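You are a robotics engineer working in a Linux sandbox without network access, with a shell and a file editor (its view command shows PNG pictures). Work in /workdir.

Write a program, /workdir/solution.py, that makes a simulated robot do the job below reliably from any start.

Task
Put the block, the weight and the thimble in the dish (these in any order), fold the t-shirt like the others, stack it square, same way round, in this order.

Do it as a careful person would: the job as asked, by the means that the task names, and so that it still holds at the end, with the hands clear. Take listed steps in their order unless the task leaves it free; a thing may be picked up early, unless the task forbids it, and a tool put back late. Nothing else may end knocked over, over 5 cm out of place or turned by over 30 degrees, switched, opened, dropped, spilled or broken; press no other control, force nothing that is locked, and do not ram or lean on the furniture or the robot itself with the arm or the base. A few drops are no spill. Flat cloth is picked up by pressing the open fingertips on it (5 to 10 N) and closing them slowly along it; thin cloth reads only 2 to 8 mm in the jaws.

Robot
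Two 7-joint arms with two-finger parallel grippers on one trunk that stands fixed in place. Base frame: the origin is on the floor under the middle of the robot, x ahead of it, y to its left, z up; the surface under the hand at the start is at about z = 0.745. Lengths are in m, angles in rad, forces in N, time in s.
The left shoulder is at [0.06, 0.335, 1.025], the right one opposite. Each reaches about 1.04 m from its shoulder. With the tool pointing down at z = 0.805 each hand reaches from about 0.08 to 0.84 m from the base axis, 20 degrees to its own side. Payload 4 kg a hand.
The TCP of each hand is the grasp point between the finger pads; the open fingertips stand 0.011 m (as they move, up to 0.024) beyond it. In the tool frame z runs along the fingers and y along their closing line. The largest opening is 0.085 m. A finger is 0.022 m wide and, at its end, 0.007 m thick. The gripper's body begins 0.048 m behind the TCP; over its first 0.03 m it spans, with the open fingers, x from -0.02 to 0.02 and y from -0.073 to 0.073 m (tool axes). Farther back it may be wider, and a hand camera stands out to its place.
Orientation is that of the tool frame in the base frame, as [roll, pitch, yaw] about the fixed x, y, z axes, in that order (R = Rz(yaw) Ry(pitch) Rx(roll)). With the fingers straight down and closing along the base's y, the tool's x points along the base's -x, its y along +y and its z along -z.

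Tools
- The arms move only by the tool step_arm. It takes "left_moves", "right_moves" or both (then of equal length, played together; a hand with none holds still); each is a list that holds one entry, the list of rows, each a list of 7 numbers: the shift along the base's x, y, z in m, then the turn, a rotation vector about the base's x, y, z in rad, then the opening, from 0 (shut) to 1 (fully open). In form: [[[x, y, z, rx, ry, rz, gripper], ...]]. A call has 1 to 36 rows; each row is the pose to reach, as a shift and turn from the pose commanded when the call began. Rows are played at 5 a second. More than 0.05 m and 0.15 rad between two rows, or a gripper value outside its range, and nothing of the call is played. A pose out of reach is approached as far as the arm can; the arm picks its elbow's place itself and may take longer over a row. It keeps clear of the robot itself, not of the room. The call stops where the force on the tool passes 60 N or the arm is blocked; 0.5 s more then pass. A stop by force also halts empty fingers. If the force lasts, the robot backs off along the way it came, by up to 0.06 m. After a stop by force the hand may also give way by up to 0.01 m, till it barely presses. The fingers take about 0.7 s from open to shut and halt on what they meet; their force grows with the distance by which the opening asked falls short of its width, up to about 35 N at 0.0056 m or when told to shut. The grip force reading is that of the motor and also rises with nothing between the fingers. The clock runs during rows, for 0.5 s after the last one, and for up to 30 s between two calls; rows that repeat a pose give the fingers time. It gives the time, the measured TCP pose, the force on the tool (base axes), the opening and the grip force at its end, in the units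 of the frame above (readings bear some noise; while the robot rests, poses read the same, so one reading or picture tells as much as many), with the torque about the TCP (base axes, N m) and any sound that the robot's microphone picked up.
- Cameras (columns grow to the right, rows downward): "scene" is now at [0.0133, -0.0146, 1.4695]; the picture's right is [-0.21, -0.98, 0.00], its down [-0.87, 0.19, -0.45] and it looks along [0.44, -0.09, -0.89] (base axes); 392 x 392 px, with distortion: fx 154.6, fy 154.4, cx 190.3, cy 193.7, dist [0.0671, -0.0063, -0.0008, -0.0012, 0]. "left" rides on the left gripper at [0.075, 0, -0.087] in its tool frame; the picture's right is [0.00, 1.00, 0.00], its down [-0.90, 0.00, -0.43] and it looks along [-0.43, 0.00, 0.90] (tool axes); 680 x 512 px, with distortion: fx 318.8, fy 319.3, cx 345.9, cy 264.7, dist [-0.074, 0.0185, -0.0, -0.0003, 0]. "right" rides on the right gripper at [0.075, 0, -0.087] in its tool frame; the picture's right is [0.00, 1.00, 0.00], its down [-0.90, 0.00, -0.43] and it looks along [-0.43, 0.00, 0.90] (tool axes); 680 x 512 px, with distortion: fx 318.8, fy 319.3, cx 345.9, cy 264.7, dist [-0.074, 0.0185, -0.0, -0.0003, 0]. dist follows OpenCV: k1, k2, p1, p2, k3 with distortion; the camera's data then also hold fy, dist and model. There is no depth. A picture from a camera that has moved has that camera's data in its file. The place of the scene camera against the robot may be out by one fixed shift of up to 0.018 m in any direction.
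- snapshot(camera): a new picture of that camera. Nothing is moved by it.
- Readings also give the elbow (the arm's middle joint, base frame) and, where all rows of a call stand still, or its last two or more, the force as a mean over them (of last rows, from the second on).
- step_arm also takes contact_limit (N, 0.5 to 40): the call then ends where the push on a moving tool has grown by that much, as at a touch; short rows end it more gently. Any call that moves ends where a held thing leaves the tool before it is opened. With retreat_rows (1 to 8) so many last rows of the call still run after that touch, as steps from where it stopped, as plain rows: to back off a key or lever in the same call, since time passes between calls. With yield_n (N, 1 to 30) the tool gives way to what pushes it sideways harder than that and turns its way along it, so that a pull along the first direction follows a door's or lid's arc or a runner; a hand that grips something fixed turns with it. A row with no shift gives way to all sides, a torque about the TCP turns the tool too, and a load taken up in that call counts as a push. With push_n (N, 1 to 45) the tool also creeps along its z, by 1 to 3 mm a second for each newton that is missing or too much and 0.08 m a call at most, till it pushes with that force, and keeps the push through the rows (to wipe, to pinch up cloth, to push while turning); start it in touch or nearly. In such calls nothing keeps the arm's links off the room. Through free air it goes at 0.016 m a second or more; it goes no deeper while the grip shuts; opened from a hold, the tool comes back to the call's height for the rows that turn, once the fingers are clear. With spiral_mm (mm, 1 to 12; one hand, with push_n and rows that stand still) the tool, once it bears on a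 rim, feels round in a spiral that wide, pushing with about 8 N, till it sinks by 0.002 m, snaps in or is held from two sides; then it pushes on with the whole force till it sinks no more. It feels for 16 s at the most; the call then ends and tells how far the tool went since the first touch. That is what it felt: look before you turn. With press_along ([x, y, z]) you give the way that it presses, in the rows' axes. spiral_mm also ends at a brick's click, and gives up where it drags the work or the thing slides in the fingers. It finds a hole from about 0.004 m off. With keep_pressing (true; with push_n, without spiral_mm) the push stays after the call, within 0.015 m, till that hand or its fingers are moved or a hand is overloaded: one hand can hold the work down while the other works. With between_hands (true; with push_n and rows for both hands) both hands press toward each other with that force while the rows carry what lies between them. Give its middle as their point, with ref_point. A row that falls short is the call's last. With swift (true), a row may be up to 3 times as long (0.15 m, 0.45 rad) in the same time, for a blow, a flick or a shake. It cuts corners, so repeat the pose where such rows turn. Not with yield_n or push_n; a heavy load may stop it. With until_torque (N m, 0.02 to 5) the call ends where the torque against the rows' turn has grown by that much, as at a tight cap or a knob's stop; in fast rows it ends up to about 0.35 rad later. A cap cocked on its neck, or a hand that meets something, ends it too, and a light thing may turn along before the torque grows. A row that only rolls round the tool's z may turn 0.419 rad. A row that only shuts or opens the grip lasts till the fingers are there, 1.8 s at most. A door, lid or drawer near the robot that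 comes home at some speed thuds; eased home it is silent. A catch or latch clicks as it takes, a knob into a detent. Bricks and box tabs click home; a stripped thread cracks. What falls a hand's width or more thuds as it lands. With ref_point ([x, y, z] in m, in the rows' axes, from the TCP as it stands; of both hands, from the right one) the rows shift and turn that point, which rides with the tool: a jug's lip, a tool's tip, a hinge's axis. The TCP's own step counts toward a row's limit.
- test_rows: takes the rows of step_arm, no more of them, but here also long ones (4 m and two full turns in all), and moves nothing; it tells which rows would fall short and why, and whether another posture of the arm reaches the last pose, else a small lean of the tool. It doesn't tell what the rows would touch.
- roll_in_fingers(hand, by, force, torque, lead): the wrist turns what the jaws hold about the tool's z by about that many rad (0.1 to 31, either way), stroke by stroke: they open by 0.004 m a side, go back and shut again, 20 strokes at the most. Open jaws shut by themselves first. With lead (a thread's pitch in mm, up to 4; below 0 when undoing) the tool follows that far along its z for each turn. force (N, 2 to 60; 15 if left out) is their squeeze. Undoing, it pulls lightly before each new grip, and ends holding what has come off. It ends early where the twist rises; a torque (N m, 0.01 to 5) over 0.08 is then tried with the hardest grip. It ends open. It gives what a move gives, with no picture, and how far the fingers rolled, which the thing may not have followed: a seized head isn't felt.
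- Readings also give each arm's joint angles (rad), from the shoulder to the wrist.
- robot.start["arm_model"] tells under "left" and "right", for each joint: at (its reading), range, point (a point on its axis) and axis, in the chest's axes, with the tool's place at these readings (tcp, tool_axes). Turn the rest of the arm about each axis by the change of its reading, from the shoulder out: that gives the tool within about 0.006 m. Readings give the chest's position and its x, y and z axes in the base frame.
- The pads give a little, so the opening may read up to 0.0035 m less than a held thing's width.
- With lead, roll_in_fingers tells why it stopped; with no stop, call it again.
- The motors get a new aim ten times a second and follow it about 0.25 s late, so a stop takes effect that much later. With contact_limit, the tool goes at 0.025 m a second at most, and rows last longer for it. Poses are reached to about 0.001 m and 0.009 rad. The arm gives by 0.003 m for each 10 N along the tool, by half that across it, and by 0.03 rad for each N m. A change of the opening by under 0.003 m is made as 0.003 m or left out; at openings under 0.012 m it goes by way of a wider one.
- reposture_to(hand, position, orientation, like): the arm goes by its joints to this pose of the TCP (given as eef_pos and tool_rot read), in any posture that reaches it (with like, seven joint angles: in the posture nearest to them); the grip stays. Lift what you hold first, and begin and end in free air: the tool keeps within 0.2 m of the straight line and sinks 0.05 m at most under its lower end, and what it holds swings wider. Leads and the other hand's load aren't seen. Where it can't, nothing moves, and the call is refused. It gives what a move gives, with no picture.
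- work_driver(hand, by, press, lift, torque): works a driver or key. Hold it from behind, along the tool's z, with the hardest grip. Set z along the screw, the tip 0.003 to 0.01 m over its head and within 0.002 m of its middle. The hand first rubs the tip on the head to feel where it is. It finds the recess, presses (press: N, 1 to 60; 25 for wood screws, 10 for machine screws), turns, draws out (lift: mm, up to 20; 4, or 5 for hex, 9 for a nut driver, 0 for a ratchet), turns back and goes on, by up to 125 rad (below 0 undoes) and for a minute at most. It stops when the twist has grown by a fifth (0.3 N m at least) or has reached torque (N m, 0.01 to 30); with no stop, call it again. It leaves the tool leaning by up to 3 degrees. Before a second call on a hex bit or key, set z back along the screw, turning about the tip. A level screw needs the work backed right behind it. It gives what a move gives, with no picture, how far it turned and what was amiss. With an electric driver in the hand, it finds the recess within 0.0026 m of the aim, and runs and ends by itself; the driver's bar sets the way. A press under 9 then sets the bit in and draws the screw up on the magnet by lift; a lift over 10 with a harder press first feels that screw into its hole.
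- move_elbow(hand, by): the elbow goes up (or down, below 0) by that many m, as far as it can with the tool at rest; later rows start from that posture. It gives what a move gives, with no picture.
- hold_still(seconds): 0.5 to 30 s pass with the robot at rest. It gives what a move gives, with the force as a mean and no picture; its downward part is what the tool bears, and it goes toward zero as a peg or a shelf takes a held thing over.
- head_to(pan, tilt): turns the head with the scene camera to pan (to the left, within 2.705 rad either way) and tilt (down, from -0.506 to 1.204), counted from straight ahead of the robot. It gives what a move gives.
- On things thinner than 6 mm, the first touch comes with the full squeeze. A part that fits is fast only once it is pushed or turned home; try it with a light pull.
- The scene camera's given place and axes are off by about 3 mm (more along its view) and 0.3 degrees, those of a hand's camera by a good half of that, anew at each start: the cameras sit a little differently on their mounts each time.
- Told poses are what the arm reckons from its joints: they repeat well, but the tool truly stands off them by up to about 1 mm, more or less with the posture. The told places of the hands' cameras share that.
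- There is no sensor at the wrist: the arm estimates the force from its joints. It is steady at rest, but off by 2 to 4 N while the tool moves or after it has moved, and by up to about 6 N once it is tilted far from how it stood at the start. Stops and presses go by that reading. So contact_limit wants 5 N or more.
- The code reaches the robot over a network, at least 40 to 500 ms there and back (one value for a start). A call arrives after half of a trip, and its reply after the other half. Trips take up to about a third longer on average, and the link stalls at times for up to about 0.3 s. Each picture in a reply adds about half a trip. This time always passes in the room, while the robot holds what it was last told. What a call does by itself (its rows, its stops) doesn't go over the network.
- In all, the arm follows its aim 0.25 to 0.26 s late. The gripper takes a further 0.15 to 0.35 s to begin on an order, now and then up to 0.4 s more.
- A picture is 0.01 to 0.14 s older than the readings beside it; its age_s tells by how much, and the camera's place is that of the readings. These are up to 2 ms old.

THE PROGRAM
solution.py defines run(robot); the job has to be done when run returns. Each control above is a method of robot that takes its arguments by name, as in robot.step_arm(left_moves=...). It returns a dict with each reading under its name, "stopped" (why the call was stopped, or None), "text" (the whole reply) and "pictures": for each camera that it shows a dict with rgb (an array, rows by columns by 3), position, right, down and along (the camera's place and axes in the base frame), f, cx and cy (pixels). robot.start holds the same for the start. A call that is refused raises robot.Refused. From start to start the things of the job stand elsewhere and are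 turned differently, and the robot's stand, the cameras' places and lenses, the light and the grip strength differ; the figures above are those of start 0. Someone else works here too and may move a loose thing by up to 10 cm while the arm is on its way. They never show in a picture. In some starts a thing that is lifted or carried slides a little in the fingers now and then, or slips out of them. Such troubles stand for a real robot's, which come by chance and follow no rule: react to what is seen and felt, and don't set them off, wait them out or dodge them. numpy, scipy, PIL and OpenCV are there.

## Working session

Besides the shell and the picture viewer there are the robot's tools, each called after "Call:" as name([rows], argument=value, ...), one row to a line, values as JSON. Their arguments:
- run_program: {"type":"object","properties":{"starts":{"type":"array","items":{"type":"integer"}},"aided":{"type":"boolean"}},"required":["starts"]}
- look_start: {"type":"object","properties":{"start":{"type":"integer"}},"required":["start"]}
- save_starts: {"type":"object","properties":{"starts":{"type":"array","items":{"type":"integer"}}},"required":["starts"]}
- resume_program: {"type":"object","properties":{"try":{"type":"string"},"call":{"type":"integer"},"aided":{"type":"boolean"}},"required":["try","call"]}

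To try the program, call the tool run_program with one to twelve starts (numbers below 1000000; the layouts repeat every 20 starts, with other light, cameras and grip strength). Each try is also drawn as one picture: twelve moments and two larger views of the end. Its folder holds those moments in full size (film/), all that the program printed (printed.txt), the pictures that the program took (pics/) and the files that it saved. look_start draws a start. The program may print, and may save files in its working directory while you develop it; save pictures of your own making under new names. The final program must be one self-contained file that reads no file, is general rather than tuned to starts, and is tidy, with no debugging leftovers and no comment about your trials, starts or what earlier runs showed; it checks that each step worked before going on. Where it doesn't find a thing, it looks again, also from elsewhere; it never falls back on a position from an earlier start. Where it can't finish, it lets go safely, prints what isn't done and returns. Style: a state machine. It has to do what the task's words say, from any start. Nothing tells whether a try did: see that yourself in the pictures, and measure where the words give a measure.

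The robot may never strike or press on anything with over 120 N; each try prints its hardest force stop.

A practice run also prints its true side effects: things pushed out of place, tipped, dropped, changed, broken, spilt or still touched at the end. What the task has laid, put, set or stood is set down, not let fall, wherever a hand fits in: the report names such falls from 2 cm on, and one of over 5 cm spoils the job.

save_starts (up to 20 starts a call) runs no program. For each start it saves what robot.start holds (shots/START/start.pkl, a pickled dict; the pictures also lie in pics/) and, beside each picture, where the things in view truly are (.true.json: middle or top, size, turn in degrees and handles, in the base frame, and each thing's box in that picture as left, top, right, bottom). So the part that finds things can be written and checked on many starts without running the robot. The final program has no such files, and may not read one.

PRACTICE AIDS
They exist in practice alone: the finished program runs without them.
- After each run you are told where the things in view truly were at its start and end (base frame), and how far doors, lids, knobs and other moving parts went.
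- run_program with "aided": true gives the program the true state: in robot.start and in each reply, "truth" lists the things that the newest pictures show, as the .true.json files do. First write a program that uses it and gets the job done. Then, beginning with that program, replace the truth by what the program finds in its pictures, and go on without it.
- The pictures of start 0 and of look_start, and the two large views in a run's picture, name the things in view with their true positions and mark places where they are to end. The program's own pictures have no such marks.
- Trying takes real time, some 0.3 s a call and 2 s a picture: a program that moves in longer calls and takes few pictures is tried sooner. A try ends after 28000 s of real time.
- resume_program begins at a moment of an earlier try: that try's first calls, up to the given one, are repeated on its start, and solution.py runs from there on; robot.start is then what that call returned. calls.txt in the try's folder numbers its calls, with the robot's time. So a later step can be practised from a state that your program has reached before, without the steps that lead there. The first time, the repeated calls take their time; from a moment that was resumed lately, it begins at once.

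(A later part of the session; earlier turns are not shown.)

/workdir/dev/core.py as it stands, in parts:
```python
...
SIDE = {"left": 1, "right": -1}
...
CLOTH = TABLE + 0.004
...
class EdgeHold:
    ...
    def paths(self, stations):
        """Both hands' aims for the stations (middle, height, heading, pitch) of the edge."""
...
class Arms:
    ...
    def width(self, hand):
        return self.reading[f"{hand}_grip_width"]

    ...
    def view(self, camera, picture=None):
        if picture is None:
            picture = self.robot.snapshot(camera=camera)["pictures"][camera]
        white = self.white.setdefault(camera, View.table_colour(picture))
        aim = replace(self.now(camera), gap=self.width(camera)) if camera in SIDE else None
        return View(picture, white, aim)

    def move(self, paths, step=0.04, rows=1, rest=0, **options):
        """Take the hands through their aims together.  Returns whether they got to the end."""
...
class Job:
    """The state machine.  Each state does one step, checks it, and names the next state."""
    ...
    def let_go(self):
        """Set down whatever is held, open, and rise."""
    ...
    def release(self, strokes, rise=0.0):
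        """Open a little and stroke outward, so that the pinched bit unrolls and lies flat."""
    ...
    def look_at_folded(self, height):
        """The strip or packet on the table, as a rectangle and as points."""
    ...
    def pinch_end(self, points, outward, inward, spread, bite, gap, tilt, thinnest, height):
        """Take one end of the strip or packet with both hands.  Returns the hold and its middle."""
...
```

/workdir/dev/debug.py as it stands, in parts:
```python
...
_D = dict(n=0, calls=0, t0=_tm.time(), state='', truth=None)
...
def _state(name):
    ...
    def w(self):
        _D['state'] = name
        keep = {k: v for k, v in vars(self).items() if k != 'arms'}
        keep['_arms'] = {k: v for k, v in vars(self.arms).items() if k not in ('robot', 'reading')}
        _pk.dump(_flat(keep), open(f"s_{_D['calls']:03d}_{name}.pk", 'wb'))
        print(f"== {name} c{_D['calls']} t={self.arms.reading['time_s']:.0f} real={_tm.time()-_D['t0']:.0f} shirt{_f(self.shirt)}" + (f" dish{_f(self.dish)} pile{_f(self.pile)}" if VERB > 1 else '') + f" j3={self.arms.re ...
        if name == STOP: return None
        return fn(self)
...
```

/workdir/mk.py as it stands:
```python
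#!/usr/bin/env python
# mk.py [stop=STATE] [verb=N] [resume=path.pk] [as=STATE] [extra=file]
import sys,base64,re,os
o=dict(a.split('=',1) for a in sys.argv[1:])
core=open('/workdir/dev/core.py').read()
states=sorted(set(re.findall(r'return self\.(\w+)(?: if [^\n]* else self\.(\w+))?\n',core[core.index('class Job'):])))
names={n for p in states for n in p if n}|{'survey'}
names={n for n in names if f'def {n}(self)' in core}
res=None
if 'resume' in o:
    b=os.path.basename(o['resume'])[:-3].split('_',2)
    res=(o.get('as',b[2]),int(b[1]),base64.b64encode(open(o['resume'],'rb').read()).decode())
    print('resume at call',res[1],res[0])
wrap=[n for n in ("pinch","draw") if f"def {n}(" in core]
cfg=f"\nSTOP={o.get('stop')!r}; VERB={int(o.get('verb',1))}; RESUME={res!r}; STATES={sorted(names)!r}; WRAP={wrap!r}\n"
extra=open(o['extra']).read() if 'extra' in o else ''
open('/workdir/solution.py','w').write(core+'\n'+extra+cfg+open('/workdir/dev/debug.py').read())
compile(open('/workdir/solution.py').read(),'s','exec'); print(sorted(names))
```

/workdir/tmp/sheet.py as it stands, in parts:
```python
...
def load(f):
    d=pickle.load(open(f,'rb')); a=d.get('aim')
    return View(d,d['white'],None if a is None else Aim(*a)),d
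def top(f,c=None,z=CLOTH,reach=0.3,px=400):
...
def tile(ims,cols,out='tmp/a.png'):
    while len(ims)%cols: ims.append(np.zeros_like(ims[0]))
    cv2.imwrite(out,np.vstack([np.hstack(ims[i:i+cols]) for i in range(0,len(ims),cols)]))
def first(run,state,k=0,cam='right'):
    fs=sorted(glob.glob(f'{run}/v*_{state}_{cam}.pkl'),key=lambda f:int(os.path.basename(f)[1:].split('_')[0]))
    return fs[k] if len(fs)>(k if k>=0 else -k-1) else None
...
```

View /workdir/tmp/a.png

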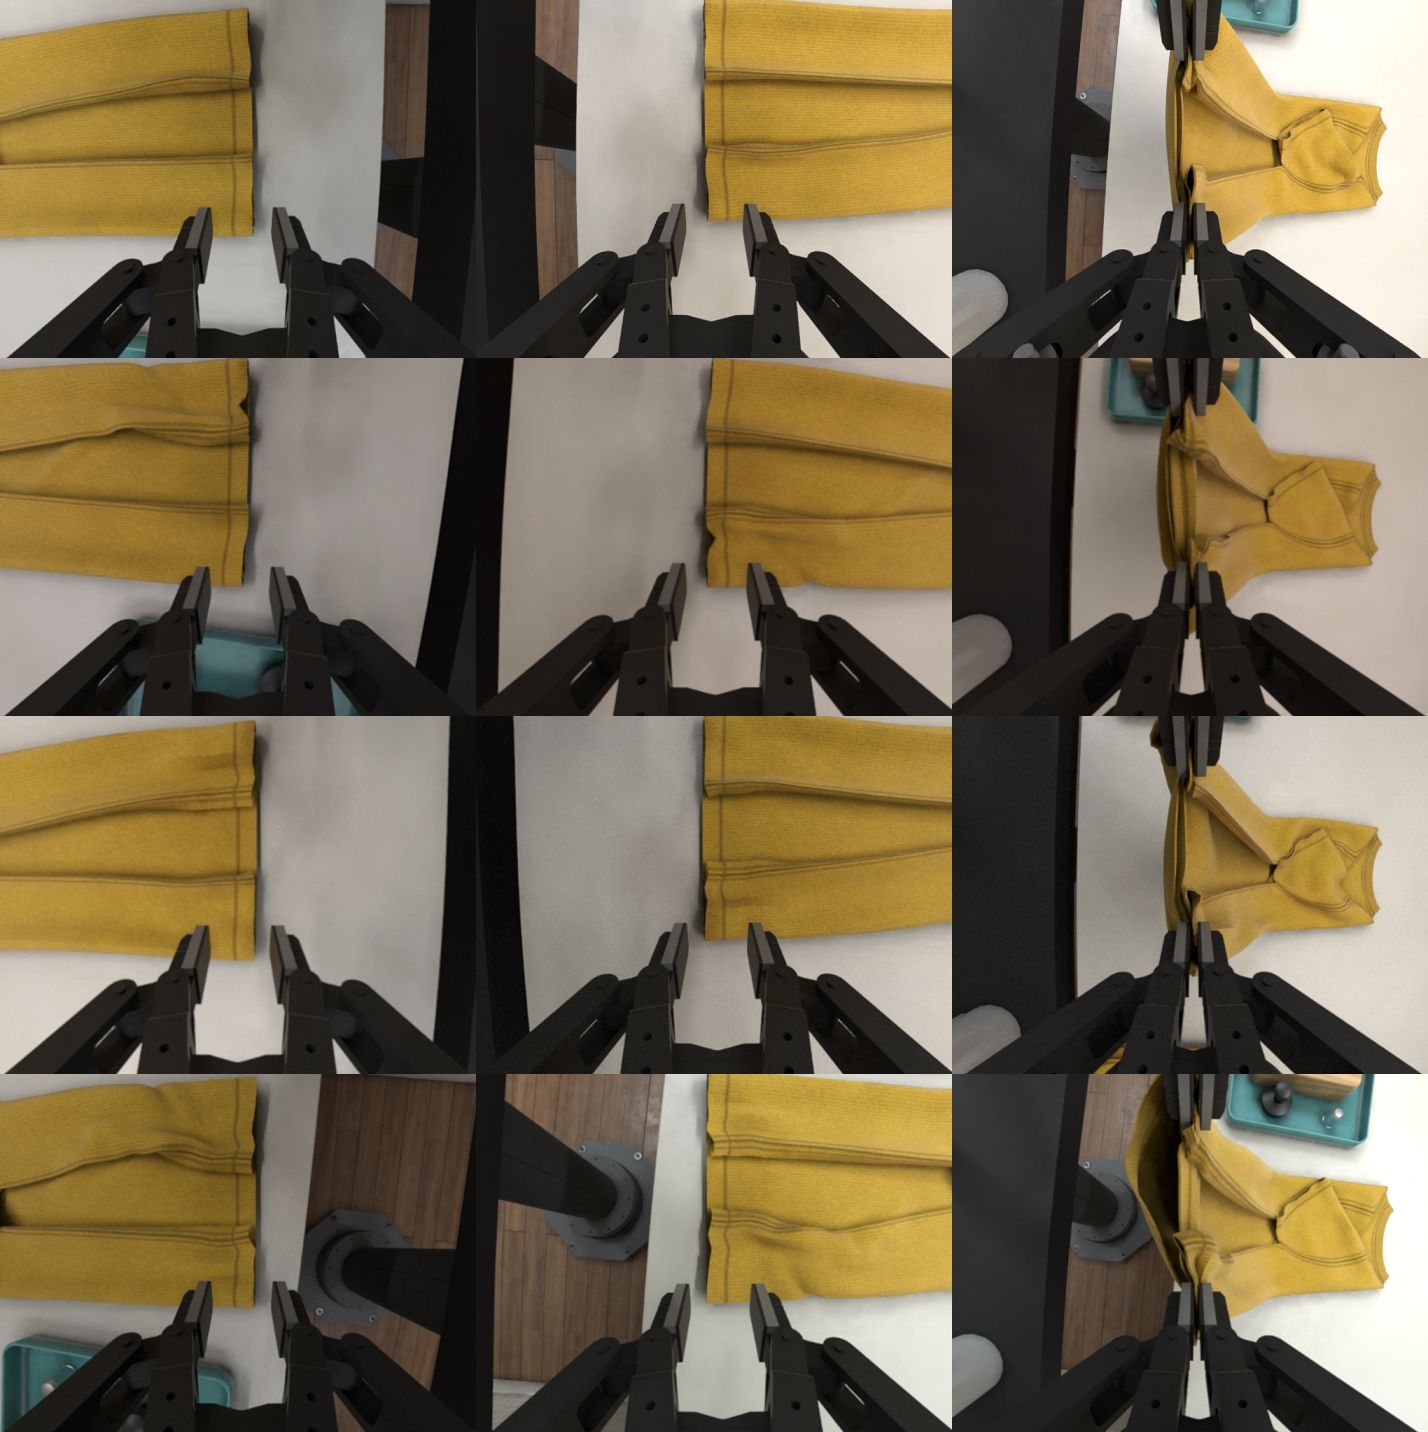

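View /workdir/runs/025_start14/film.png

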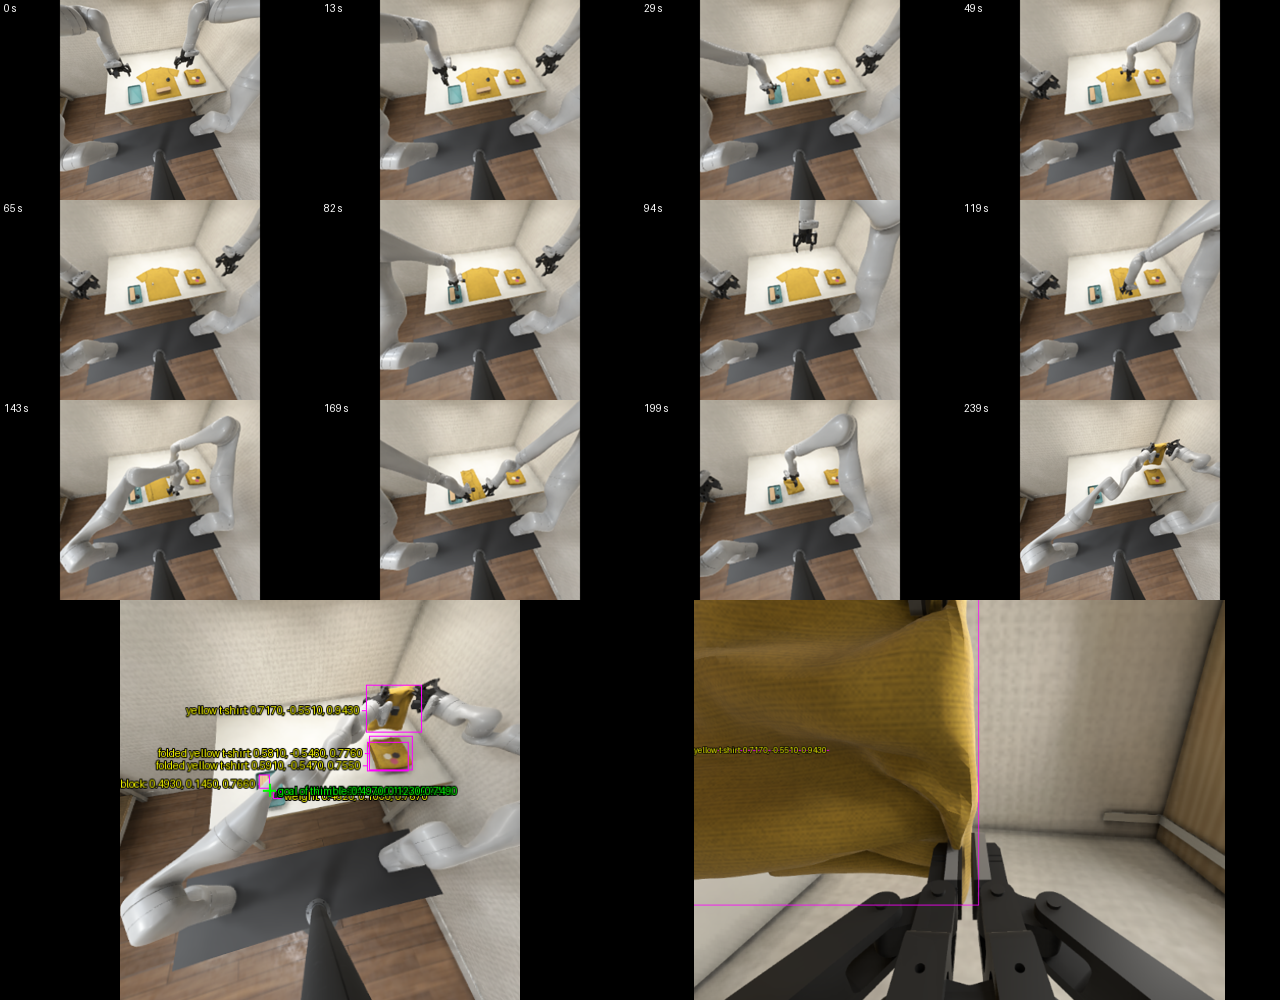

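```bash
cd /workdir; head -32 runs/025_start14/printed.txt | tail -24| cut -c1-200 | grep -v File | head -16; python - <<'EOF'
import sys; sys.path.insert(0,'tmp')
from sheet import *
ims=[]
for s in (0,1,6,14):
    r=f'runs/025_start{s}'
    f=first(r,'fold_half',2); c=np.array([0.57,-0.08])
    print(s,load(f)[1]['aim'])
    for g in (first(r,'fold_half',0),f,first(r,'turn_packet',0)):
        ims.append(top(g,c,0.752,0.25,440))
ims=[ims[i*3+j] for j in range(3) for i in range(4)]
tile(ims,4)
EOF
```

```text
== shift_shirt c62 t=114 real=208 shirt(0.608,-0.166 h0.0 0.440x0.500) j3=-0.6,-0.8
== fold_right c68 t=129 real=253 shirt(0.608,-0.070 h0.0 0.440x0.500) j3=-0.5,-0.3
   c77 pinch w=0.0023,0.0036
   c78 draw w=0.0023,0.0036
== fold_half c81 t=156 real=459 shirt(0.613,-0.071 h4.0 0.440x0.500) j3=-0.7,-0.7
   c90 pinch w=0.0067,0.0032
   c91 draw w=0.0027,0.0032
   c93 draw w=0.0027,0.0032
== turn_packet c96 t=189 real=813 shirt(0.566,-0.073 h6.6 0.222x0.176) j3=-0.5,-0.5
== stack c104 t=208 real=1020 shirt(0.480,-0.080 h0.0 0.223x0.173) j3=-0.5,0.6
   c114 pinch w=0.0076,0.0076
   c115 draw w=0.0071,0.0071
   c116 stop: stopped in row 28 (right hand): the arm was blocked (upper arm on some
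stack: the hands were stopped with the cloth in them
Traceback (most recent call last):
0 (array([ 0.36016256, -0.13712449,  0.93699519]), np.float64(-84.01906704415799), array([ 1.86728275, 22.22308501]), 0.0041)
1 (array([ 0.35912144, -0.16852805,  0.94294089]), np.float64(-85.80984424323401), array([ 2.25781151, 22.47402735]), 0.0032)
6 (array([ 0.3575532 , -0.12426945,  0.94484007]), np.float64(-87.18172664657692), array([ 3.0706713 , 22.37231395]), 0.0046)
14 (array([ 0.36177173, -0.14788423,  0.9350017 ]), np.float64(-82.57045740384115), array([ 0.91032733, 22.32376248]), 0.0032)
```

View /workdir/tmp/a.png

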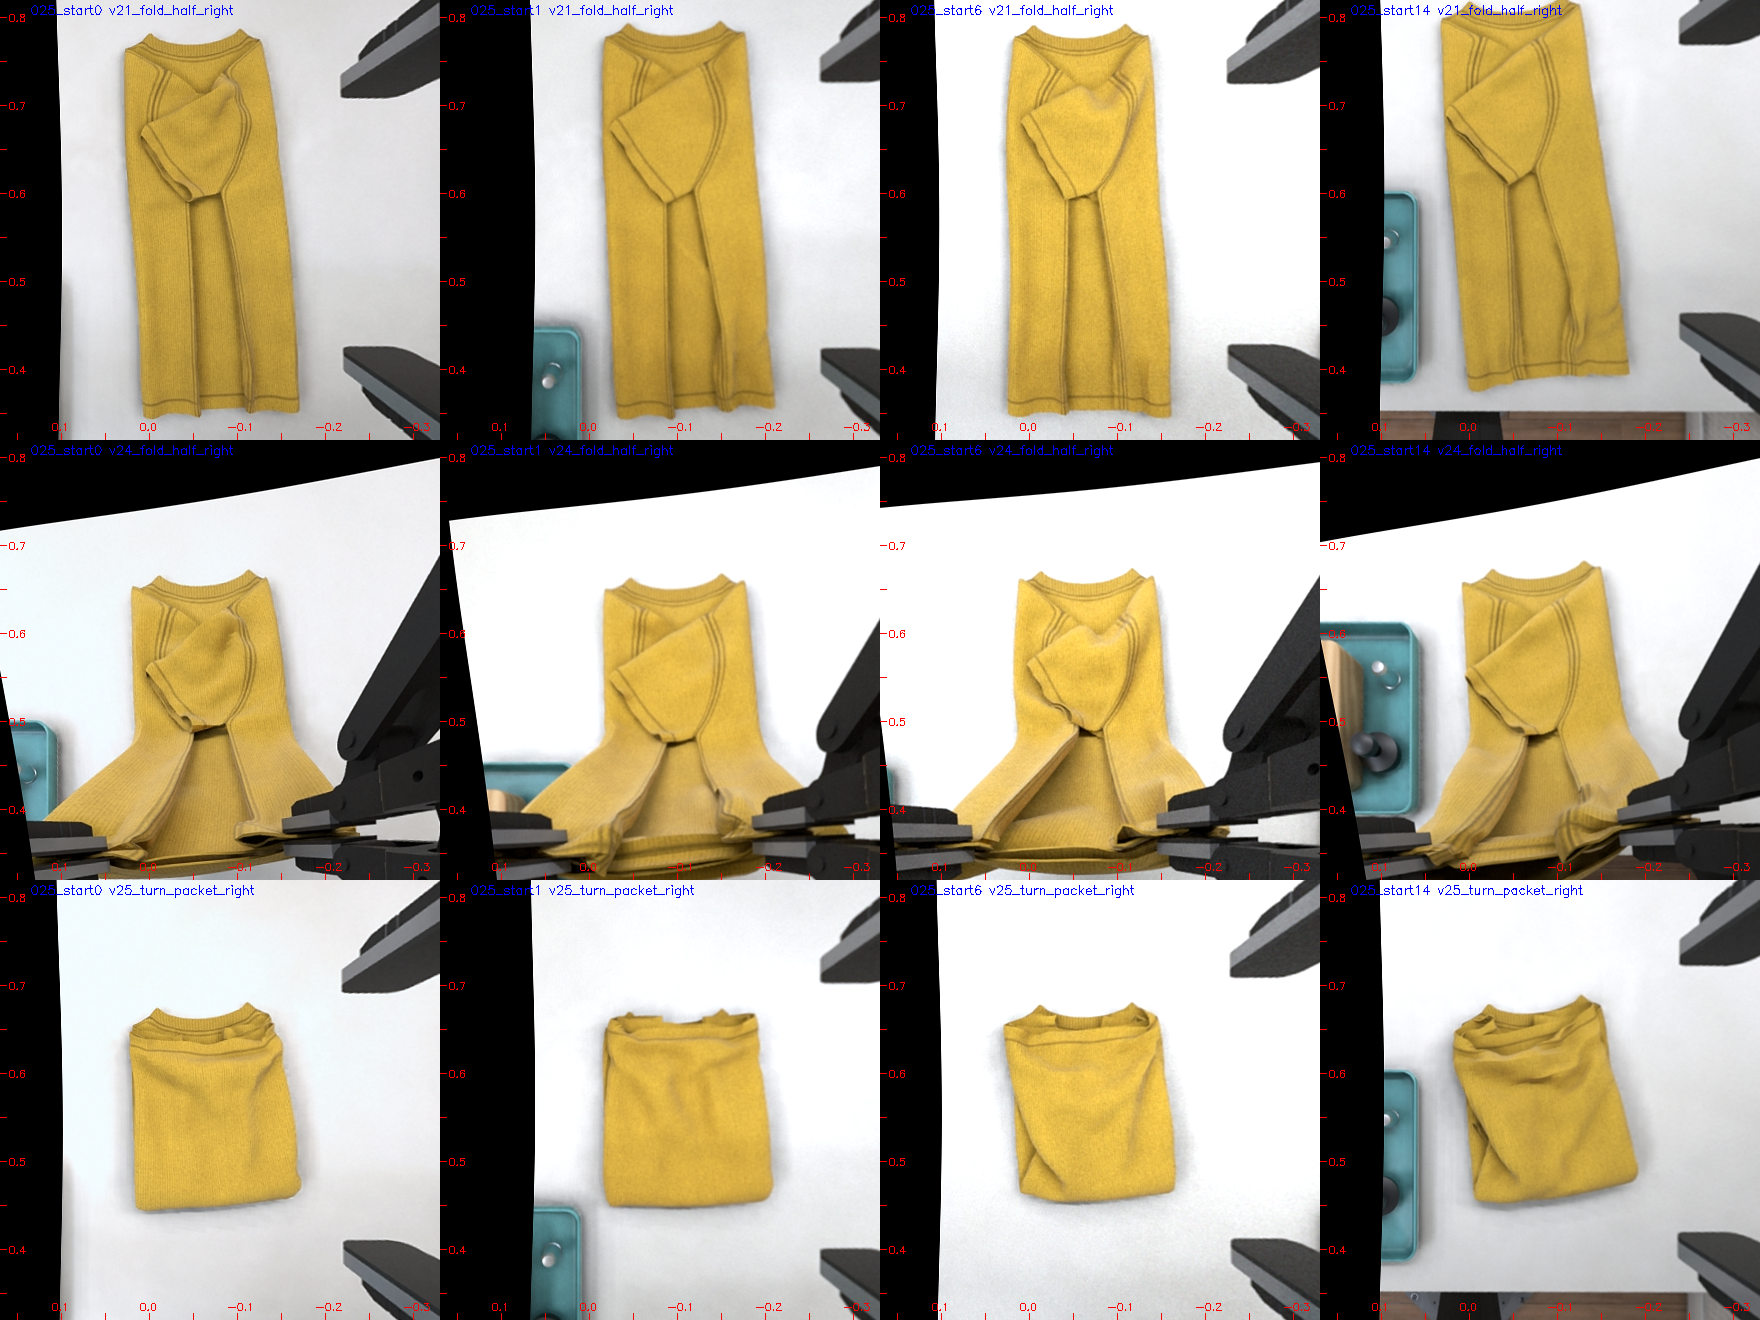

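```bash
cd /workdir; cat > dev/x1.py <<'EOF'
import random
def fold_half(self):
    arms=self.arms
    bites=[0.02,0.029,0.037,0.046]; random.shuffle(bites)
    for k,bite in enumerate(bites+bites[:1]):
        points=self.look_at_folded(CLOTH+0.002); strip=self.shirt
        try:
            hold,middle=self.pinch_end(points,strip.heading+180,{"left":22,"right":22},0.36*strip.width,bite,bite+0.007,4,0.0005,CLOTH+0.002)
        except Trouble as t:
            print('T',bite,t); self.let_go(); continue
        w0=[arms.width(h) for h in SIDE]
        st=lambda a,z,p:(middle+a*strip.ahead,CLOTH+z,strip.heading,p)
        arms.move(hold.paths([st(0.02,0.05,4),st(0.085,0.125,4)]),step=0.025,rest=1)
        w1=[arms.width(h) for h in SIDE]
        _D['state']=f'up{int(bite*1000)}'; arms.view('right'); _D['state']='trial'
        print('RES',bite,np.round(np.array(w0+w1)*1000,1),flush=True)
        arms.move(hold.paths([st(0.03,0.05,4),st(-0.004,0.008,4)]),step=0.025,rest=1)
        self.release({h:-strip.ahead*0.035 for h in SIDE})
    self.look_at_folded(CLOTH+0.002)
Job.fold_half=fold_half
EOF
sed -i 's/^wrap=.*/wrap=[n for n in ("pinch","draw") if f"def {n}(" in core and "nowrap" not in o]/' mk.py
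python - <<'EOF'
s=open('/workdir/dev/debug.py').read()
s=s.replace("""        print(f"== {name} c""","""        if VERB and (VERB > 1 or name not in ('survey', 'clear_thing', 'check_dish', 'shift_shirt')): print(f"== {name} c""")
open('/workdir/dev/debug.py','w').write(s)
EOF
./mk.py extra=dev/x1.py nowrap=1
```

```text
['check_dish', 'check_stack', 'clear_thing', 'fold_half', 'fold_left', 'fold_right', 'shift_shirt', 'stack', 'survey', 'turn_packet']
```

Call:
run_program(starts=[2,3,4,5,9,10,11,12,13,16], aided=true)

```text
start 2: the program ran to its end; ended at 268 s after 156 calls; force stops 0; side effects: none; picture: runs/026_start2/film.png
truly, at the start (base frame, m): block middle [0.327, -0.067, 0.766], turned -87.0 degrees; dish top [0.347, 0.223, 0.749], turned -90.0 degrees; weight middle [0.457, -0.157, 0.765], turned 90.0 degrees; thimble middle [0.438, 0.024, 0.761], turned 101.0 degrees; yellow t-shirt middle [0.468, -0.067, 0.747], its own corners (two of the hem, then the upper outer ends) [[0.237, -0.233, 0.747], [0.236, 0.1, 0.747], [0.583, 0.186, 0.748], [0.583, -0.319, 0.748]], the middle of its top edge [0.671, -0.067, 0.747], 100% lying open; dish middle [0.347, 0.223, 0.755], turned -90.0 degrees; folded yellow t-shirt middle [0.361, -0.462, 0.776], turned -93.0 degrees; folded yellow t-shirt middle [0.371, -0.461, 0.755], turned -95.0 degrees
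truly, at the end (base frame, m): block middle [0.343, 0.245, 0.766], turned 180.0 degrees; dish top [0.347, 0.223, 0.749], turned -90.0 degrees; weight middle [0.307, 0.195, 0.767], turned 90.0 degrees; thimble middle [0.397, 0.191, 0.761], turned 102.0 degrees; yellow t-shirt middle [0.569, -0.066, 0.752], its own corners (two of the hem, then the upper outer ends) [[0.347, -0.092, 0.762], [0.344, -0.052, 0.768], [0.673, -0.116, 0.763], [0.682, -0.024, 0.763]], the middle of its top edge [0.77, -0.064, 0.747], 51% lying open; dish middle [0.347, 0.223, 0.755], turned -90.0 degrees
== fold_left c47 t=74 real=104 shirt(0.456,-0.069 h0.3 0.440x0.500) j3=-1.1,-0.8
== fold_right c66 t=112 real=392 shirt(0.580,-0.069 h0.0 0.440x0.500) j3=-1.1,-0.5
== fold_half c78 t=135 real=597 shirt(0.574,-0.061 h-0.0 0.440x0.500) j3=-1.0,-0.8
RES 0.02 [4.9 3.2 4.3 3.2]
RES 0.029 [5.9 7.2 4.9 6.5]
RES 0.037 [6.5 6.8 4.  6.5]
RES 0.046 [5.6 6.8 5.6 6.5]
RES 0.02 [4.  3.2 4.  3.2]
end c156 real=1418

start 3: the program ran to its end; ended at 273 s after 156 calls; force stops 0; side effects: none; picture: runs/026_start3/film.png
truly, at the start (base frame, m): block middle [0.327, -0.117, 0.766], turned -87.0 degrees; dish top [0.347, 0.173, 0.749], turned -90.0 degrees; weight middle [0.449, -0.206, 0.765], turned 87.0 degrees; thimble middle [0.437, -0.027, 0.761], turned 90.0 degrees; yellow t-shirt middle [0.468, -0.117, 0.747], its own corners (two of the hem, then the upper outer ends) [[0.237, -0.284, 0.747], [0.237, 0.049, 0.747], [0.583, 0.135, 0.748], [0.583, -0.369, 0.748]], the middle of its top edge [0.671, -0.117, 0.747], 100% lying open; dish middle [0.347, 0.173, 0.755], turned -90.0 degrees; folded yellow t-shirt middle [0.428, -0.522, 0.776], turned -64.0 degrees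; folded yellow t-shirt middle [0.434, -0.517, 0.755], turned -66.0 degrees
truly, at the end (base frame, m): block middle [0.342, 0.193, 0.766], turned 178.0 degrees; dish top [0.347, 0.173, 0.749], turned -90.0 degrees; weight middle [0.309, 0.143, 0.767], turned 88.0 degrees; thimble middle [0.399, 0.141, 0.761], turned 90.0 degrees; yellow t-shirt middle [0.534, -0.069, 0.752], its own corners (two of the hem, then the upper outer ends) [[0.316, -0.108, 0.755], [0.314, -0.062, 0.769], [0.648, -0.116, 0.76], [0.64, -0.002, 0.761]], the middle of its top edge [0.734, -0.059, 0.747], 50% lying open; dish middle [0.347, 0.173, 0.755], turned -90.0 degrees
== fold_left c47 t=74 real=118 shirt(0.459,-0.117 h0.0 0.440x0.500) j3=-0.6,-0.5
== fold_right c66 t=114 real=484 shirt(0.580,-0.070 h-0.0 0.440x0.500) j3=-0.5,-0.4
== fold_half c78 t=138 real=706 shirt(0.576,-0.069 h0.8 0.440x0.500) j3=-0.8,-0.7
RES 0.046 [6.7 6.7 6.7 6.7]
RES 0.029 [6.1 7.5 5.5 7.2]
RES 0.037 [6.4 8.1 6.4 8.1]
RES 0.02 [8.4 3.5 4.9 2.9]
RES 0.046 [7.2 6.7 6.7 6.7]
end c156 real=1552

start 4: the program ran to its end; ended at 306 s after 153 calls; force stops 0; side effects: none; picture: runs/026_start4/film.png
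truly, at the start (base frame, m): block middle [0.477, -0.067, 0.766], turned -87.0 degrees; dish top [0.497, 0.223, 0.749], turned -90.0 degrees; weight middle [0.602, -0.155, 0.765], turned 89.0 degrees; thimble middle [0.586, 0.024, 0.761], turned 91.0 degrees; yellow t-shirt middle [0.618, -0.067, 0.747], its own corners (two of the hem, then the upper outer ends) [[0.387, -0.234, 0.747], [0.387, 0.099, 0.747], [0.733, 0.185, 0.748], [0.733, -0.319, 0.748]], the middle of its top edge [0.821, -0.067, 0.747], 100% lying open; folded yellow t-shirt middle [0.504, -0.412, 0.776], turned -81.0 degrees; folded yellow t-shirt middle [0.516, -0.401, 0.755], turned -84.0 degrees; dish middle [0.497, 0.223, 0.755], turned -90.0 degrees
truly, at the end (base frame, m): block middle [0.503, 0.246, 0.766], turned -3.0 degrees; dish top [0.497, 0.223, 0.749], turned -90.0 degrees; weight middle [0.454, 0.2, 0.767], turned 89.0 degrees; thimble middle [0.546, 0.192, 0.761], turned 91.0 degrees; yellow t-shirt middle [0.598, -0.066, 0.752], its own corners (two of the hem, then the upper outer ends) [[0.38, -0.096, 0.762], [0.377, -0.049, 0.762], [0.704, -0.108, 0.763], [0.705, -0.005, 0.765]], the middle of its top edge [0.799, -0.063, 0.747], 52% lying open; dish middle [0.497, 0.223, 0.755], turned -90.0 degrees; folded yellow t-shirt middle [0.504, -0.412, 0.776], turned -81.0 degrees; folded yellow t-shirt middle [0.516, -0.401, 0.755], turned -84.0 degrees
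== fold_left c49 t=94 real=135 shirt(0.606,-0.066 h0.0 0.440x0.500) j3=-0.6,-0.4
== fold_right c62 t=121 real=326 shirt(0.608,-0.064 h0.5 0.440x0.500) j3=-0.7,-0.8
== fold_half c75 t=152 real=588 shirt(0.605,-0.065 h0.0 0.440x0.500) j3=-0.9,-0.8
RES 0.046 [6.4 6.4 6.4 6.4]
RES 0.029 [4.3 4.3 4.3 4.1]
RES 0.02 [4.1 3.6 4.1 3.6]
RES 0.037 [6.4 7.6 4.1 6.9]
RES 0.046 [6.4 6.9 6.4 6.9]
end c153 real=1543

start 5: the program ran to its end; ended at 279 s after 151 calls; force stops 0; side effects: none; picture: runs/026_start5/film.png
truly, at the start (base frame, m): block middle [0.427, -0.067, 0.766], turned -87.0 degrees; dish top [0.447, 0.223, 0.749], turned -90.0 degrees; weight middle [0.557, -0.157, 0.765], turned 90.0 degrees; thimble middle [0.537, 0.023, 0.761], turned 90.0 degrees; yellow t-shirt middle [0.568, -0.067, 0.747], its own corners (two of the hem, then the upper outer ends) [[0.337, -0.233, 0.747], [0.336, 0.1, 0.747], [0.683, 0.186, 0.748], [0.683, -0.319, 0.748]], the middle of its top edge [0.771, -0.067, 0.747], 100% lying open; dish middle [0.447, 0.223, 0.755], turned -90.0 degrees; folded yellow t-shirt middle [0.489, -0.449, 0.776], turned -65.0 degrees; folded yellow t-shirt middle [0.496, -0.443, 0.755], turned -68.0 degrees
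truly, at the end (base frame, m): block middle [0.456, 0.244, 0.766], turned 0.0 degrees; dish top [0.447, 0.223, 0.749], turned -90.0 degrees; weight middle [0.408, 0.195, 0.767], turned 90.0 degrees; thimble middle [0.494, 0.194, 0.761], turned 90.0 degrees; yellow t-shirt middle [0.508, -0.065, 0.752], its own corners (two of the hem, then the upper outer ends) [[0.279, -0.079, 0.754], [0.289, -0.038, 0.765], [0.608, -0.127, 0.76], [0.623, -0.024, 0.762]], the middle of its top edge [0.709, -0.075, 0.747], 52% lying open; dish middle [0.447, 0.223, 0.755], turned -90.0 degrees; folded yellow t-shirt middle [0.489, -0.449, 0.776], turned -65.0 degrees
== fold_left c47 t=80 real=124 shirt(0.561,-0.067 h-0.1 0.440x0.500) j3=-0.5,-0.6
== fold_right c60 t=106 real=294 shirt(0.561,-0.066 h-0.0 0.440x0.500) j3=-0.7,-0.9
== fold_half c73 t=134 real=588 shirt(0.557,-0.064 h0.0 0.440x0.500) j3=-0.8,-0.9
RES 0.02 [5.2 4.4 4.4 3.6]
RES 0.046 [6.5 6.8 6.5 6.5]
RES 0.037 [7.5 7.5 7.5 6.8]
RES 0.029 [7.5 6.8 7.5 4.4]
RES 0.02 [5.7 3.9 4.7 3.6]
end c151 real=1530

start 9: the program ran to its end; ended at 288 s after 156 calls; force stops 0; side effects: none; picture: runs/026_start9/film.png
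truly, at the start (base frame, m): block middle [0.377, -0.067, 0.766], turned -87.0 degrees; dish top [0.397, 0.223, 0.749], turned -90.0 degrees; weight middle [0.507, -0.157, 0.765], turned 90.0 degrees; thimble middle [0.487, 0.023, 0.761], turned 90.0 degrees; yellow t-shirt middle [0.518, -0.067, 0.747], its own corners (two of the hem, then the upper outer ends) [[0.287, -0.233, 0.747], [0.286, 0.1, 0.747], [0.633, 0.186, 0.748], [0.633, -0.319, 0.748]], the middle of its top edge [0.721, -0.067, 0.747], 100% lying open; dish middle [0.397, 0.223, 0.755], turned -90.0 degrees; folded yellow t-shirt middle [0.47, -0.442, 0.776], turned -92.0 degrees; folded yellow t-shirt middle [0.48, -0.441, 0.755], turned -94.0 degrees
truly, at the end (base frame, m): block middle [0.405, 0.246, 0.766], turned 0.0 degrees; dish top [0.397, 0.223, 0.749], turned -90.0 degrees; weight middle [0.361, 0.193, 0.767], turned 90.0 degrees; yellow t-shirt middle [0.556, -0.067, 0.752], its own corners (two of the hem, then the upper outer ends) [[0.336, -0.096, 0.767], [0.33, -0.059, 0.764], [0.665, -0.124, 0.763], [0.661, 0.0, 0.767]], the middle of its top edge [0.758, -0.06, 0.747], 50% lying open; dish middle [0.397, 0.223, 0.755], turned -90.0 degrees; folded yellow t-shirt middle [0.47, -0.442, 0.776], turned -92.0 degrees
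== fold_left c47 t=79 real=122 shirt(0.511,-0.068 h-0.3 0.440x0.500) j3=-1.0,-0.7
== fold_right c66 t=120 real=417 shirt(0.580,-0.066 h-0.0 0.440x0.500) j3=-1.1,-0.5
== fold_half c78 t=144 real=629 shirt(0.576,-0.065 h0.0 0.440x0.500) j3=-1.0,-0.8
RES 0.046 [6.5 5.2 6.  5.2]
RES 0.029 [7.3 7.5 3.9 3.9]
RES 0.037 [4.7 4.4 4.4 3.9]
RES 0.02 [4.7 3.1 2.9 3.1]
RES 0.046 [5.7 4.4 4.7 4.4]
end c156 real=1539

start 10: the program ran to its end; ended at 291 s after 159 calls; force stops 0; side effects: none; picture: runs/026_start10/film.png
truly, at the start (base frame, m): block middle [0.477, -0.167, 0.766], turned -87.0 degrees; dish top [0.497, 0.123, 0.749], turned -90.0 degrees; weight middle [0.607, -0.257, 0.765], turned 90.0 degrees; thimble middle [0.587, -0.077, 0.761], turned 90.0 degrees; yellow t-shirt middle [0.618, -0.167, 0.747], its own corners (two of the hem, then the upper outer ends) [[0.387, -0.333, 0.747], [0.387, 0.0, 0.747], [0.733, 0.086, 0.748], [0.733, -0.419, 0.748]], the middle of its top edge [0.821, -0.167, 0.747], 100% lying open; dish middle [0.497, 0.123, 0.755], turned -90.0 degrees; folded yellow t-shirt middle [0.595, -0.56, 0.776], turned -108.0 degrees; folded yellow t-shirt middle [0.604, -0.558, 0.755], turned -111.0 degrees
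truly, at the end (base frame, m): block middle [0.49, 0.143, 0.766], turned 180.0 degrees; dish top [0.497, 0.123, 0.749], turned -90.0 degrees; weight middle [0.456, 0.096, 0.767], turned 90.0 degrees; thimble middle [0.543, 0.094, 0.761], turned 90.0 degrees; yellow t-shirt middle [0.578, -0.071, 0.752], its own corners (two of the hem, then the upper outer ends) [[0.358, -0.128, 0.76], [0.356, -0.055, 0.76], [0.691, -0.116, 0.758], [0.666, 0.007, 0.766]], the middle of its top edge [0.781, -0.056, 0.747], 54% lying open; dish middle [0.497, 0.123, 0.755], turned -90.0 degrees
== fold_left c49 t=84 real=124 shirt(0.607,-0.166 h0.1 0.440x0.500) j3=-0.4,-0.8
== fold_right c68 t=125 real=423 shirt(0.605,-0.070 h0.0 0.440x0.500) j3=-0.5,-0.5
== fold_half c81 t=150 real=613 shirt(0.611,-0.069 h3.5 0.440x0.500) j3=-0.7,-0.9
RES 0.02 [3.5 3.5 3.5 3.5]
RES 0.046 [8.1 7.6 6.7 7.3]
RES 0.037 [7.6 6.7 7.3 6.7]
RES 0.029 [5.9 5.9 4.3 5.9]
RES 0.02 [2.7 2.7 2.7 2.7]
end c159 real=1508

start 11: the program ran to its end; ended at 272 s after 156 calls; force stops 0; side effects: none; picture: runs/026_start11/film.png
truly, at the start (base frame, m): block middle [0.377, -0.067, 0.766], turned -87.0 degrees; dish top [0.397, 0.223, 0.749], turned -90.0 degrees; weight middle [0.507, -0.157, 0.765], turned 90.0 degrees; thimble middle [0.487, 0.023, 0.761], turned 90.0 degrees; yellow t-shirt middle [0.518, -0.067, 0.747], its own corners (two of the hem, then the upper outer ends) [[0.287, -0.233, 0.747], [0.286, 0.1, 0.747], [0.633, 0.186, 0.748], [0.633, -0.319, 0.748]], the middle of its top edge [0.721, -0.067, 0.747], 100% lying open; dish middle [0.397, 0.223, 0.755], turned -90.0 degrees; folded yellow t-shirt middle [0.466, -0.462, 0.776], turned -92.0 degrees; folded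 yellow t-shirt middle [0.476, -0.461, 0.755], turned -94.0 degrees
truly, at the end (base frame, m): block middle [0.388, 0.242, 0.766], turned 179.0 degrees; dish top [0.397, 0.223, 0.749], turned -90.0 degrees; weight middle [0.36, 0.194, 0.767], turned 91.0 degrees; yellow t-shirt middle [0.562, -0.067, 0.752], its own corners (two of the hem, then the upper outer ends) [[0.338, -0.103, 0.761], [0.337, -0.057, 0.763], [0.653, -0.108, 0.761], [0.662, -0.013, 0.775]], the middle of its top edge [0.764, -0.061, 0.747], 51% lying open; dish middle [0.397, 0.223, 0.755], turned -90.0 degrees
== fold_left c47 t=75 real=117 shirt(0.508,-0.066 h0.3 0.440x0.500) j3=-0.5,-0.5
== fold_right c66 t=113 real=398 shirt(0.580,-0.066 h0.0 0.440x0.500) j3=-0.4,-0.4
== fold_half c78 t=136 real=607 shirt(0.579,-0.063 h0.0 0.440x0.500) j3=-0.8,-0.7
RES 0.02 [3.6 3.6 3.6 3.2]
RES 0.037 [7.1 4.1 6.5 4.1]
RES 0.029 [6.  6.  6.  5.3]
RES 0.046 [6.5 4.8 5.6 4.8]
RES 0.02 [4.4 3.2 4.4 3.2]
end c156 real=1473

start 12: the program ran to its end; ended at 133 s after 105 calls; force stops 0; side effects: weight was let fall 3 cm into its place; picture: runs/026_start12/film.png
truly, at the start (base frame, m): block middle [0.477, -0.067, 0.766], turned -87.0 degrees; dish top [0.497, 0.223, 0.749], turned -90.0 degrees; weight middle [0.607, -0.157, 0.765], turned 90.0 degrees; thimble middle [0.587, 0.023, 0.761], turned 90.0 degrees; yellow t-shirt middle [0.618, -0.067, 0.747], its own corners (two of the hem, then the upper outer ends) [[0.387, -0.233, 0.747], [0.386, 0.1, 0.747], [0.733, 0.186, 0.748], [0.733, -0.319, 0.748]], the middle of its top edge [0.821, -0.067, 0.747], 100% lying open; dish middle [0.497, 0.223, 0.755], turned -90.0 degrees; folded yellow t-shirt middle [0.537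, -0.447, 0.776], turned -80.0 degrees; folded yellow t-shirt middle [0.548, -0.435, 0.755], turned -83.0 degrees
truly, at the end (base frame, m): block middle [0.503, 0.243, 0.766], turned 0.0 degrees; dish top [0.497, 0.224, 0.749], turned -90.0 degrees; weight middle [0.483, 0.139, 0.772], turned 95.0 degrees; thimble middle [0.587, 0.023, 0.761], turned 90.0 degrees; yellow t-shirt middle [0.618, -0.067, 0.747], its own corners (two of the hem, then the upper outer ends) [[0.387, -0.233, 0.747], [0.386, 0.1, 0.747], [0.733, 0.186, 0.748], [0.733, -0.319, 0.748]], the middle of its top edge [0.821, -0.067, 0.747], 100% lying open; dish middle [0.497, 0.224, 0.755], turned -90.0 degrees; folded yellow t-shirt middle [0.537, -0.447, 0.776], turned -80.0 degrees; folded yellow t-shirt middle [0.548, -0.435, 0.755], turned -83.0 degrees
clear_thing: the block slipped out of the fingers
clear_thing: the weight slipped out of the fingers
clear_thing: the weight does not stay where it was seen
clear_thing: the weight does not stay where it was seen
clear_thing: the weight does not stay where it was seen
Stopped because the weight does not stay where it was seen. Not done: the block is not in the dish; the weight is not in the dish; the thimble is not in the dish; the t-shirt is not folded; the t-shirt is not stacked.
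end c105 real=243

start 13: the program ran to its end; ended at 283 s after 156 calls; force stops 0; side effects: none; picture: runs/026_start13/film.png
truly, at the start (base frame, m): block middle [0.377, -0.067, 0.766], turned -87.0 degrees; dish top [0.397, 0.223, 0.749], turned -90.0 degrees; weight middle [0.507, -0.157, 0.765], turned 90.0 degrees; thimble middle [0.487, 0.023, 0.761], turned 90.0 degrees; yellow t-shirt middle [0.518, -0.067, 0.747], its own corners (two of the hem, then the upper outer ends) [[0.287, -0.233, 0.747], [0.286, 0.1, 0.747], [0.633, 0.186, 0.748], [0.633, -0.319, 0.748]], the middle of its top edge [0.721, -0.067, 0.747], 100% lying open; folded yellow t-shirt middle [0.402, -0.447, 0.776], turned -89.0 degrees; folded yellow t-shirt middle [0.412, -0.443, 0.755], turned -92.0 degrees; dish middle [0.397, 0.223, 0.755], turned -90.0 degrees
truly, at the end (base frame, m): block middle [0.39, 0.242, 0.766], turned 180.0 degrees; dish top [0.397, 0.223, 0.749], turned -90.0 degrees; weight middle [0.361, 0.192, 0.767], turned 90.0 degrees; thimble middle [0.444, 0.191, 0.761], turned 89.0 degrees; yellow t-shirt middle [0.57, -0.066, 0.753], its own corners (two of the hem, then the upper outer ends) [[0.349, -0.095, 0.762], [0.346, -0.038, 0.767], [0.674, -0.132, 0.758], [0.681, -0.014, 0.77]], the middle of its top edge [0.772, -0.073, 0.747], 50% lying open; dish middle [0.397, 0.223, 0.755], turned -90.0 degrees
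== fold_left c47 t=78 real=110 shirt(0.508,-0.067 h-0.1 0.440x0.500) j3=-0.5,-0.6
== fold_right c66 t=118 real=471 shirt(0.580,-0.066 h0.0 0.440x0.500) j3=-0.4,-0.4
== fold_half c78 t=142 real=686 shirt(0.577,-0.062 h-0.0 0.440x0.500) j3=-0.8,-0.8
RES 0.037 [8.  5.1 8.  5.1]
RES 0.02 [3.5 3.2 3.5 2.9]
RES 0.046 [5.1 6.1 5.1 6.1]
RES 0.029 [6.1 5.1 4.8 5.1]
RES 0.037 [6.7 7.7 6.7 7.7]
end c156 real=1519

start 16: the program ran to its end; ended at 280 s after 158 calls; force stops 0; side effects: none; picture: runs/026_start16/film.png
truly, at the start (base frame, m): block middle [0.477, -0.117, 0.766], turned -87.0 degrees; dish top [0.497, 0.173, 0.749], turned -90.0 degrees; weight middle [0.607, -0.207, 0.765], turned 90.0 degrees; thimble middle [0.587, -0.027, 0.761], turned 90.0 degrees; yellow t-shirt middle [0.618, -0.117, 0.747], its own corners (two of the hem, then the upper outer ends) [[0.387, -0.284, 0.747], [0.387, 0.049, 0.747], [0.733, 0.135, 0.748], [0.733, -0.369, 0.748]], the middle of its top edge [0.821, -0.117, 0.747], 100% lying open; dish middle [0.497, 0.173, 0.755], turned -90.0 degrees; folded yellow t-shirt middle [0.586, -0.51, 0.776], turned -92.0 degrees; folded yellow t-shirt middle [0.596, -0.509, 0.755], turned -95.0 degrees
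truly, at the end (base frame, m): block middle [0.491, 0.194, 0.766], turned 180.0 degrees; dish top [0.497, 0.173, 0.749], turned -90.0 degrees; weight middle [0.458, 0.147, 0.767], turned 87.0 degrees; yellow t-shirt middle [0.581, -0.065, 0.752], its own corners (two of the hem, then the upper outer ends) [[0.359, -0.124, 0.764], [0.364, -0.081, 0.769], [0.694, -0.116, 0.757], [0.665, 0.021, 0.77]], the middle of its top edge [0.784, -0.047, 0.747], 50% lying open; dish middle [0.497, 0.173, 0.755], turned -90.0 degrees
== fold_left c49 t=83 real=115 shirt(0.608,-0.118 h-0.3 0.440x0.500) j3=-0.6,-0.4
== fold_right c68 t=123 real=472 shirt(0.609,-0.070 h-0.0 0.440x0.500) j3=-0.6,-0.4
== fold_half c80 t=145 real=685 shirt(0.613,-0.070 h3.2 0.440x0.500) j3=-0.8,-0.7
RES 0.029 [6.4 4.8 3.7 3.2]
RES 0.037 [6.  3.9 5.5 3.9]
RES 0.046 [6.4 4.8 6.4 4.8]
RES 0.02 [3.9 3.9 3.9 3.9]
RES 0.029 [6.4 5.5 6.4 3.2]
end c158 real=1485
```

```bash
cd /workdir; python - <<'EOF'
import sys; sys.path.insert(0,'tmp')
from sheet import *
ims=[]
for b in (20,46):
  k=0
  for s in (2,3,4,5,9,10,11,13,16):
    for f in sorted(glob.glob(f'runs/026_start{s}/v*_up{b}_right.pkl')):
        im=load(f)[1]['rgb'][0:380,230:450,::-1].copy(); cv2.putText(im,f'{s} b{b}',(4,14),0,0.5,(255,0,0),2); 
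        if k<16: ims.append(im)
        k+=1
  while len(ims)%8: ims.append(np.zeros_like(ims[0]))
tile(ims,8)
EOF
```

```text
(no output)
```

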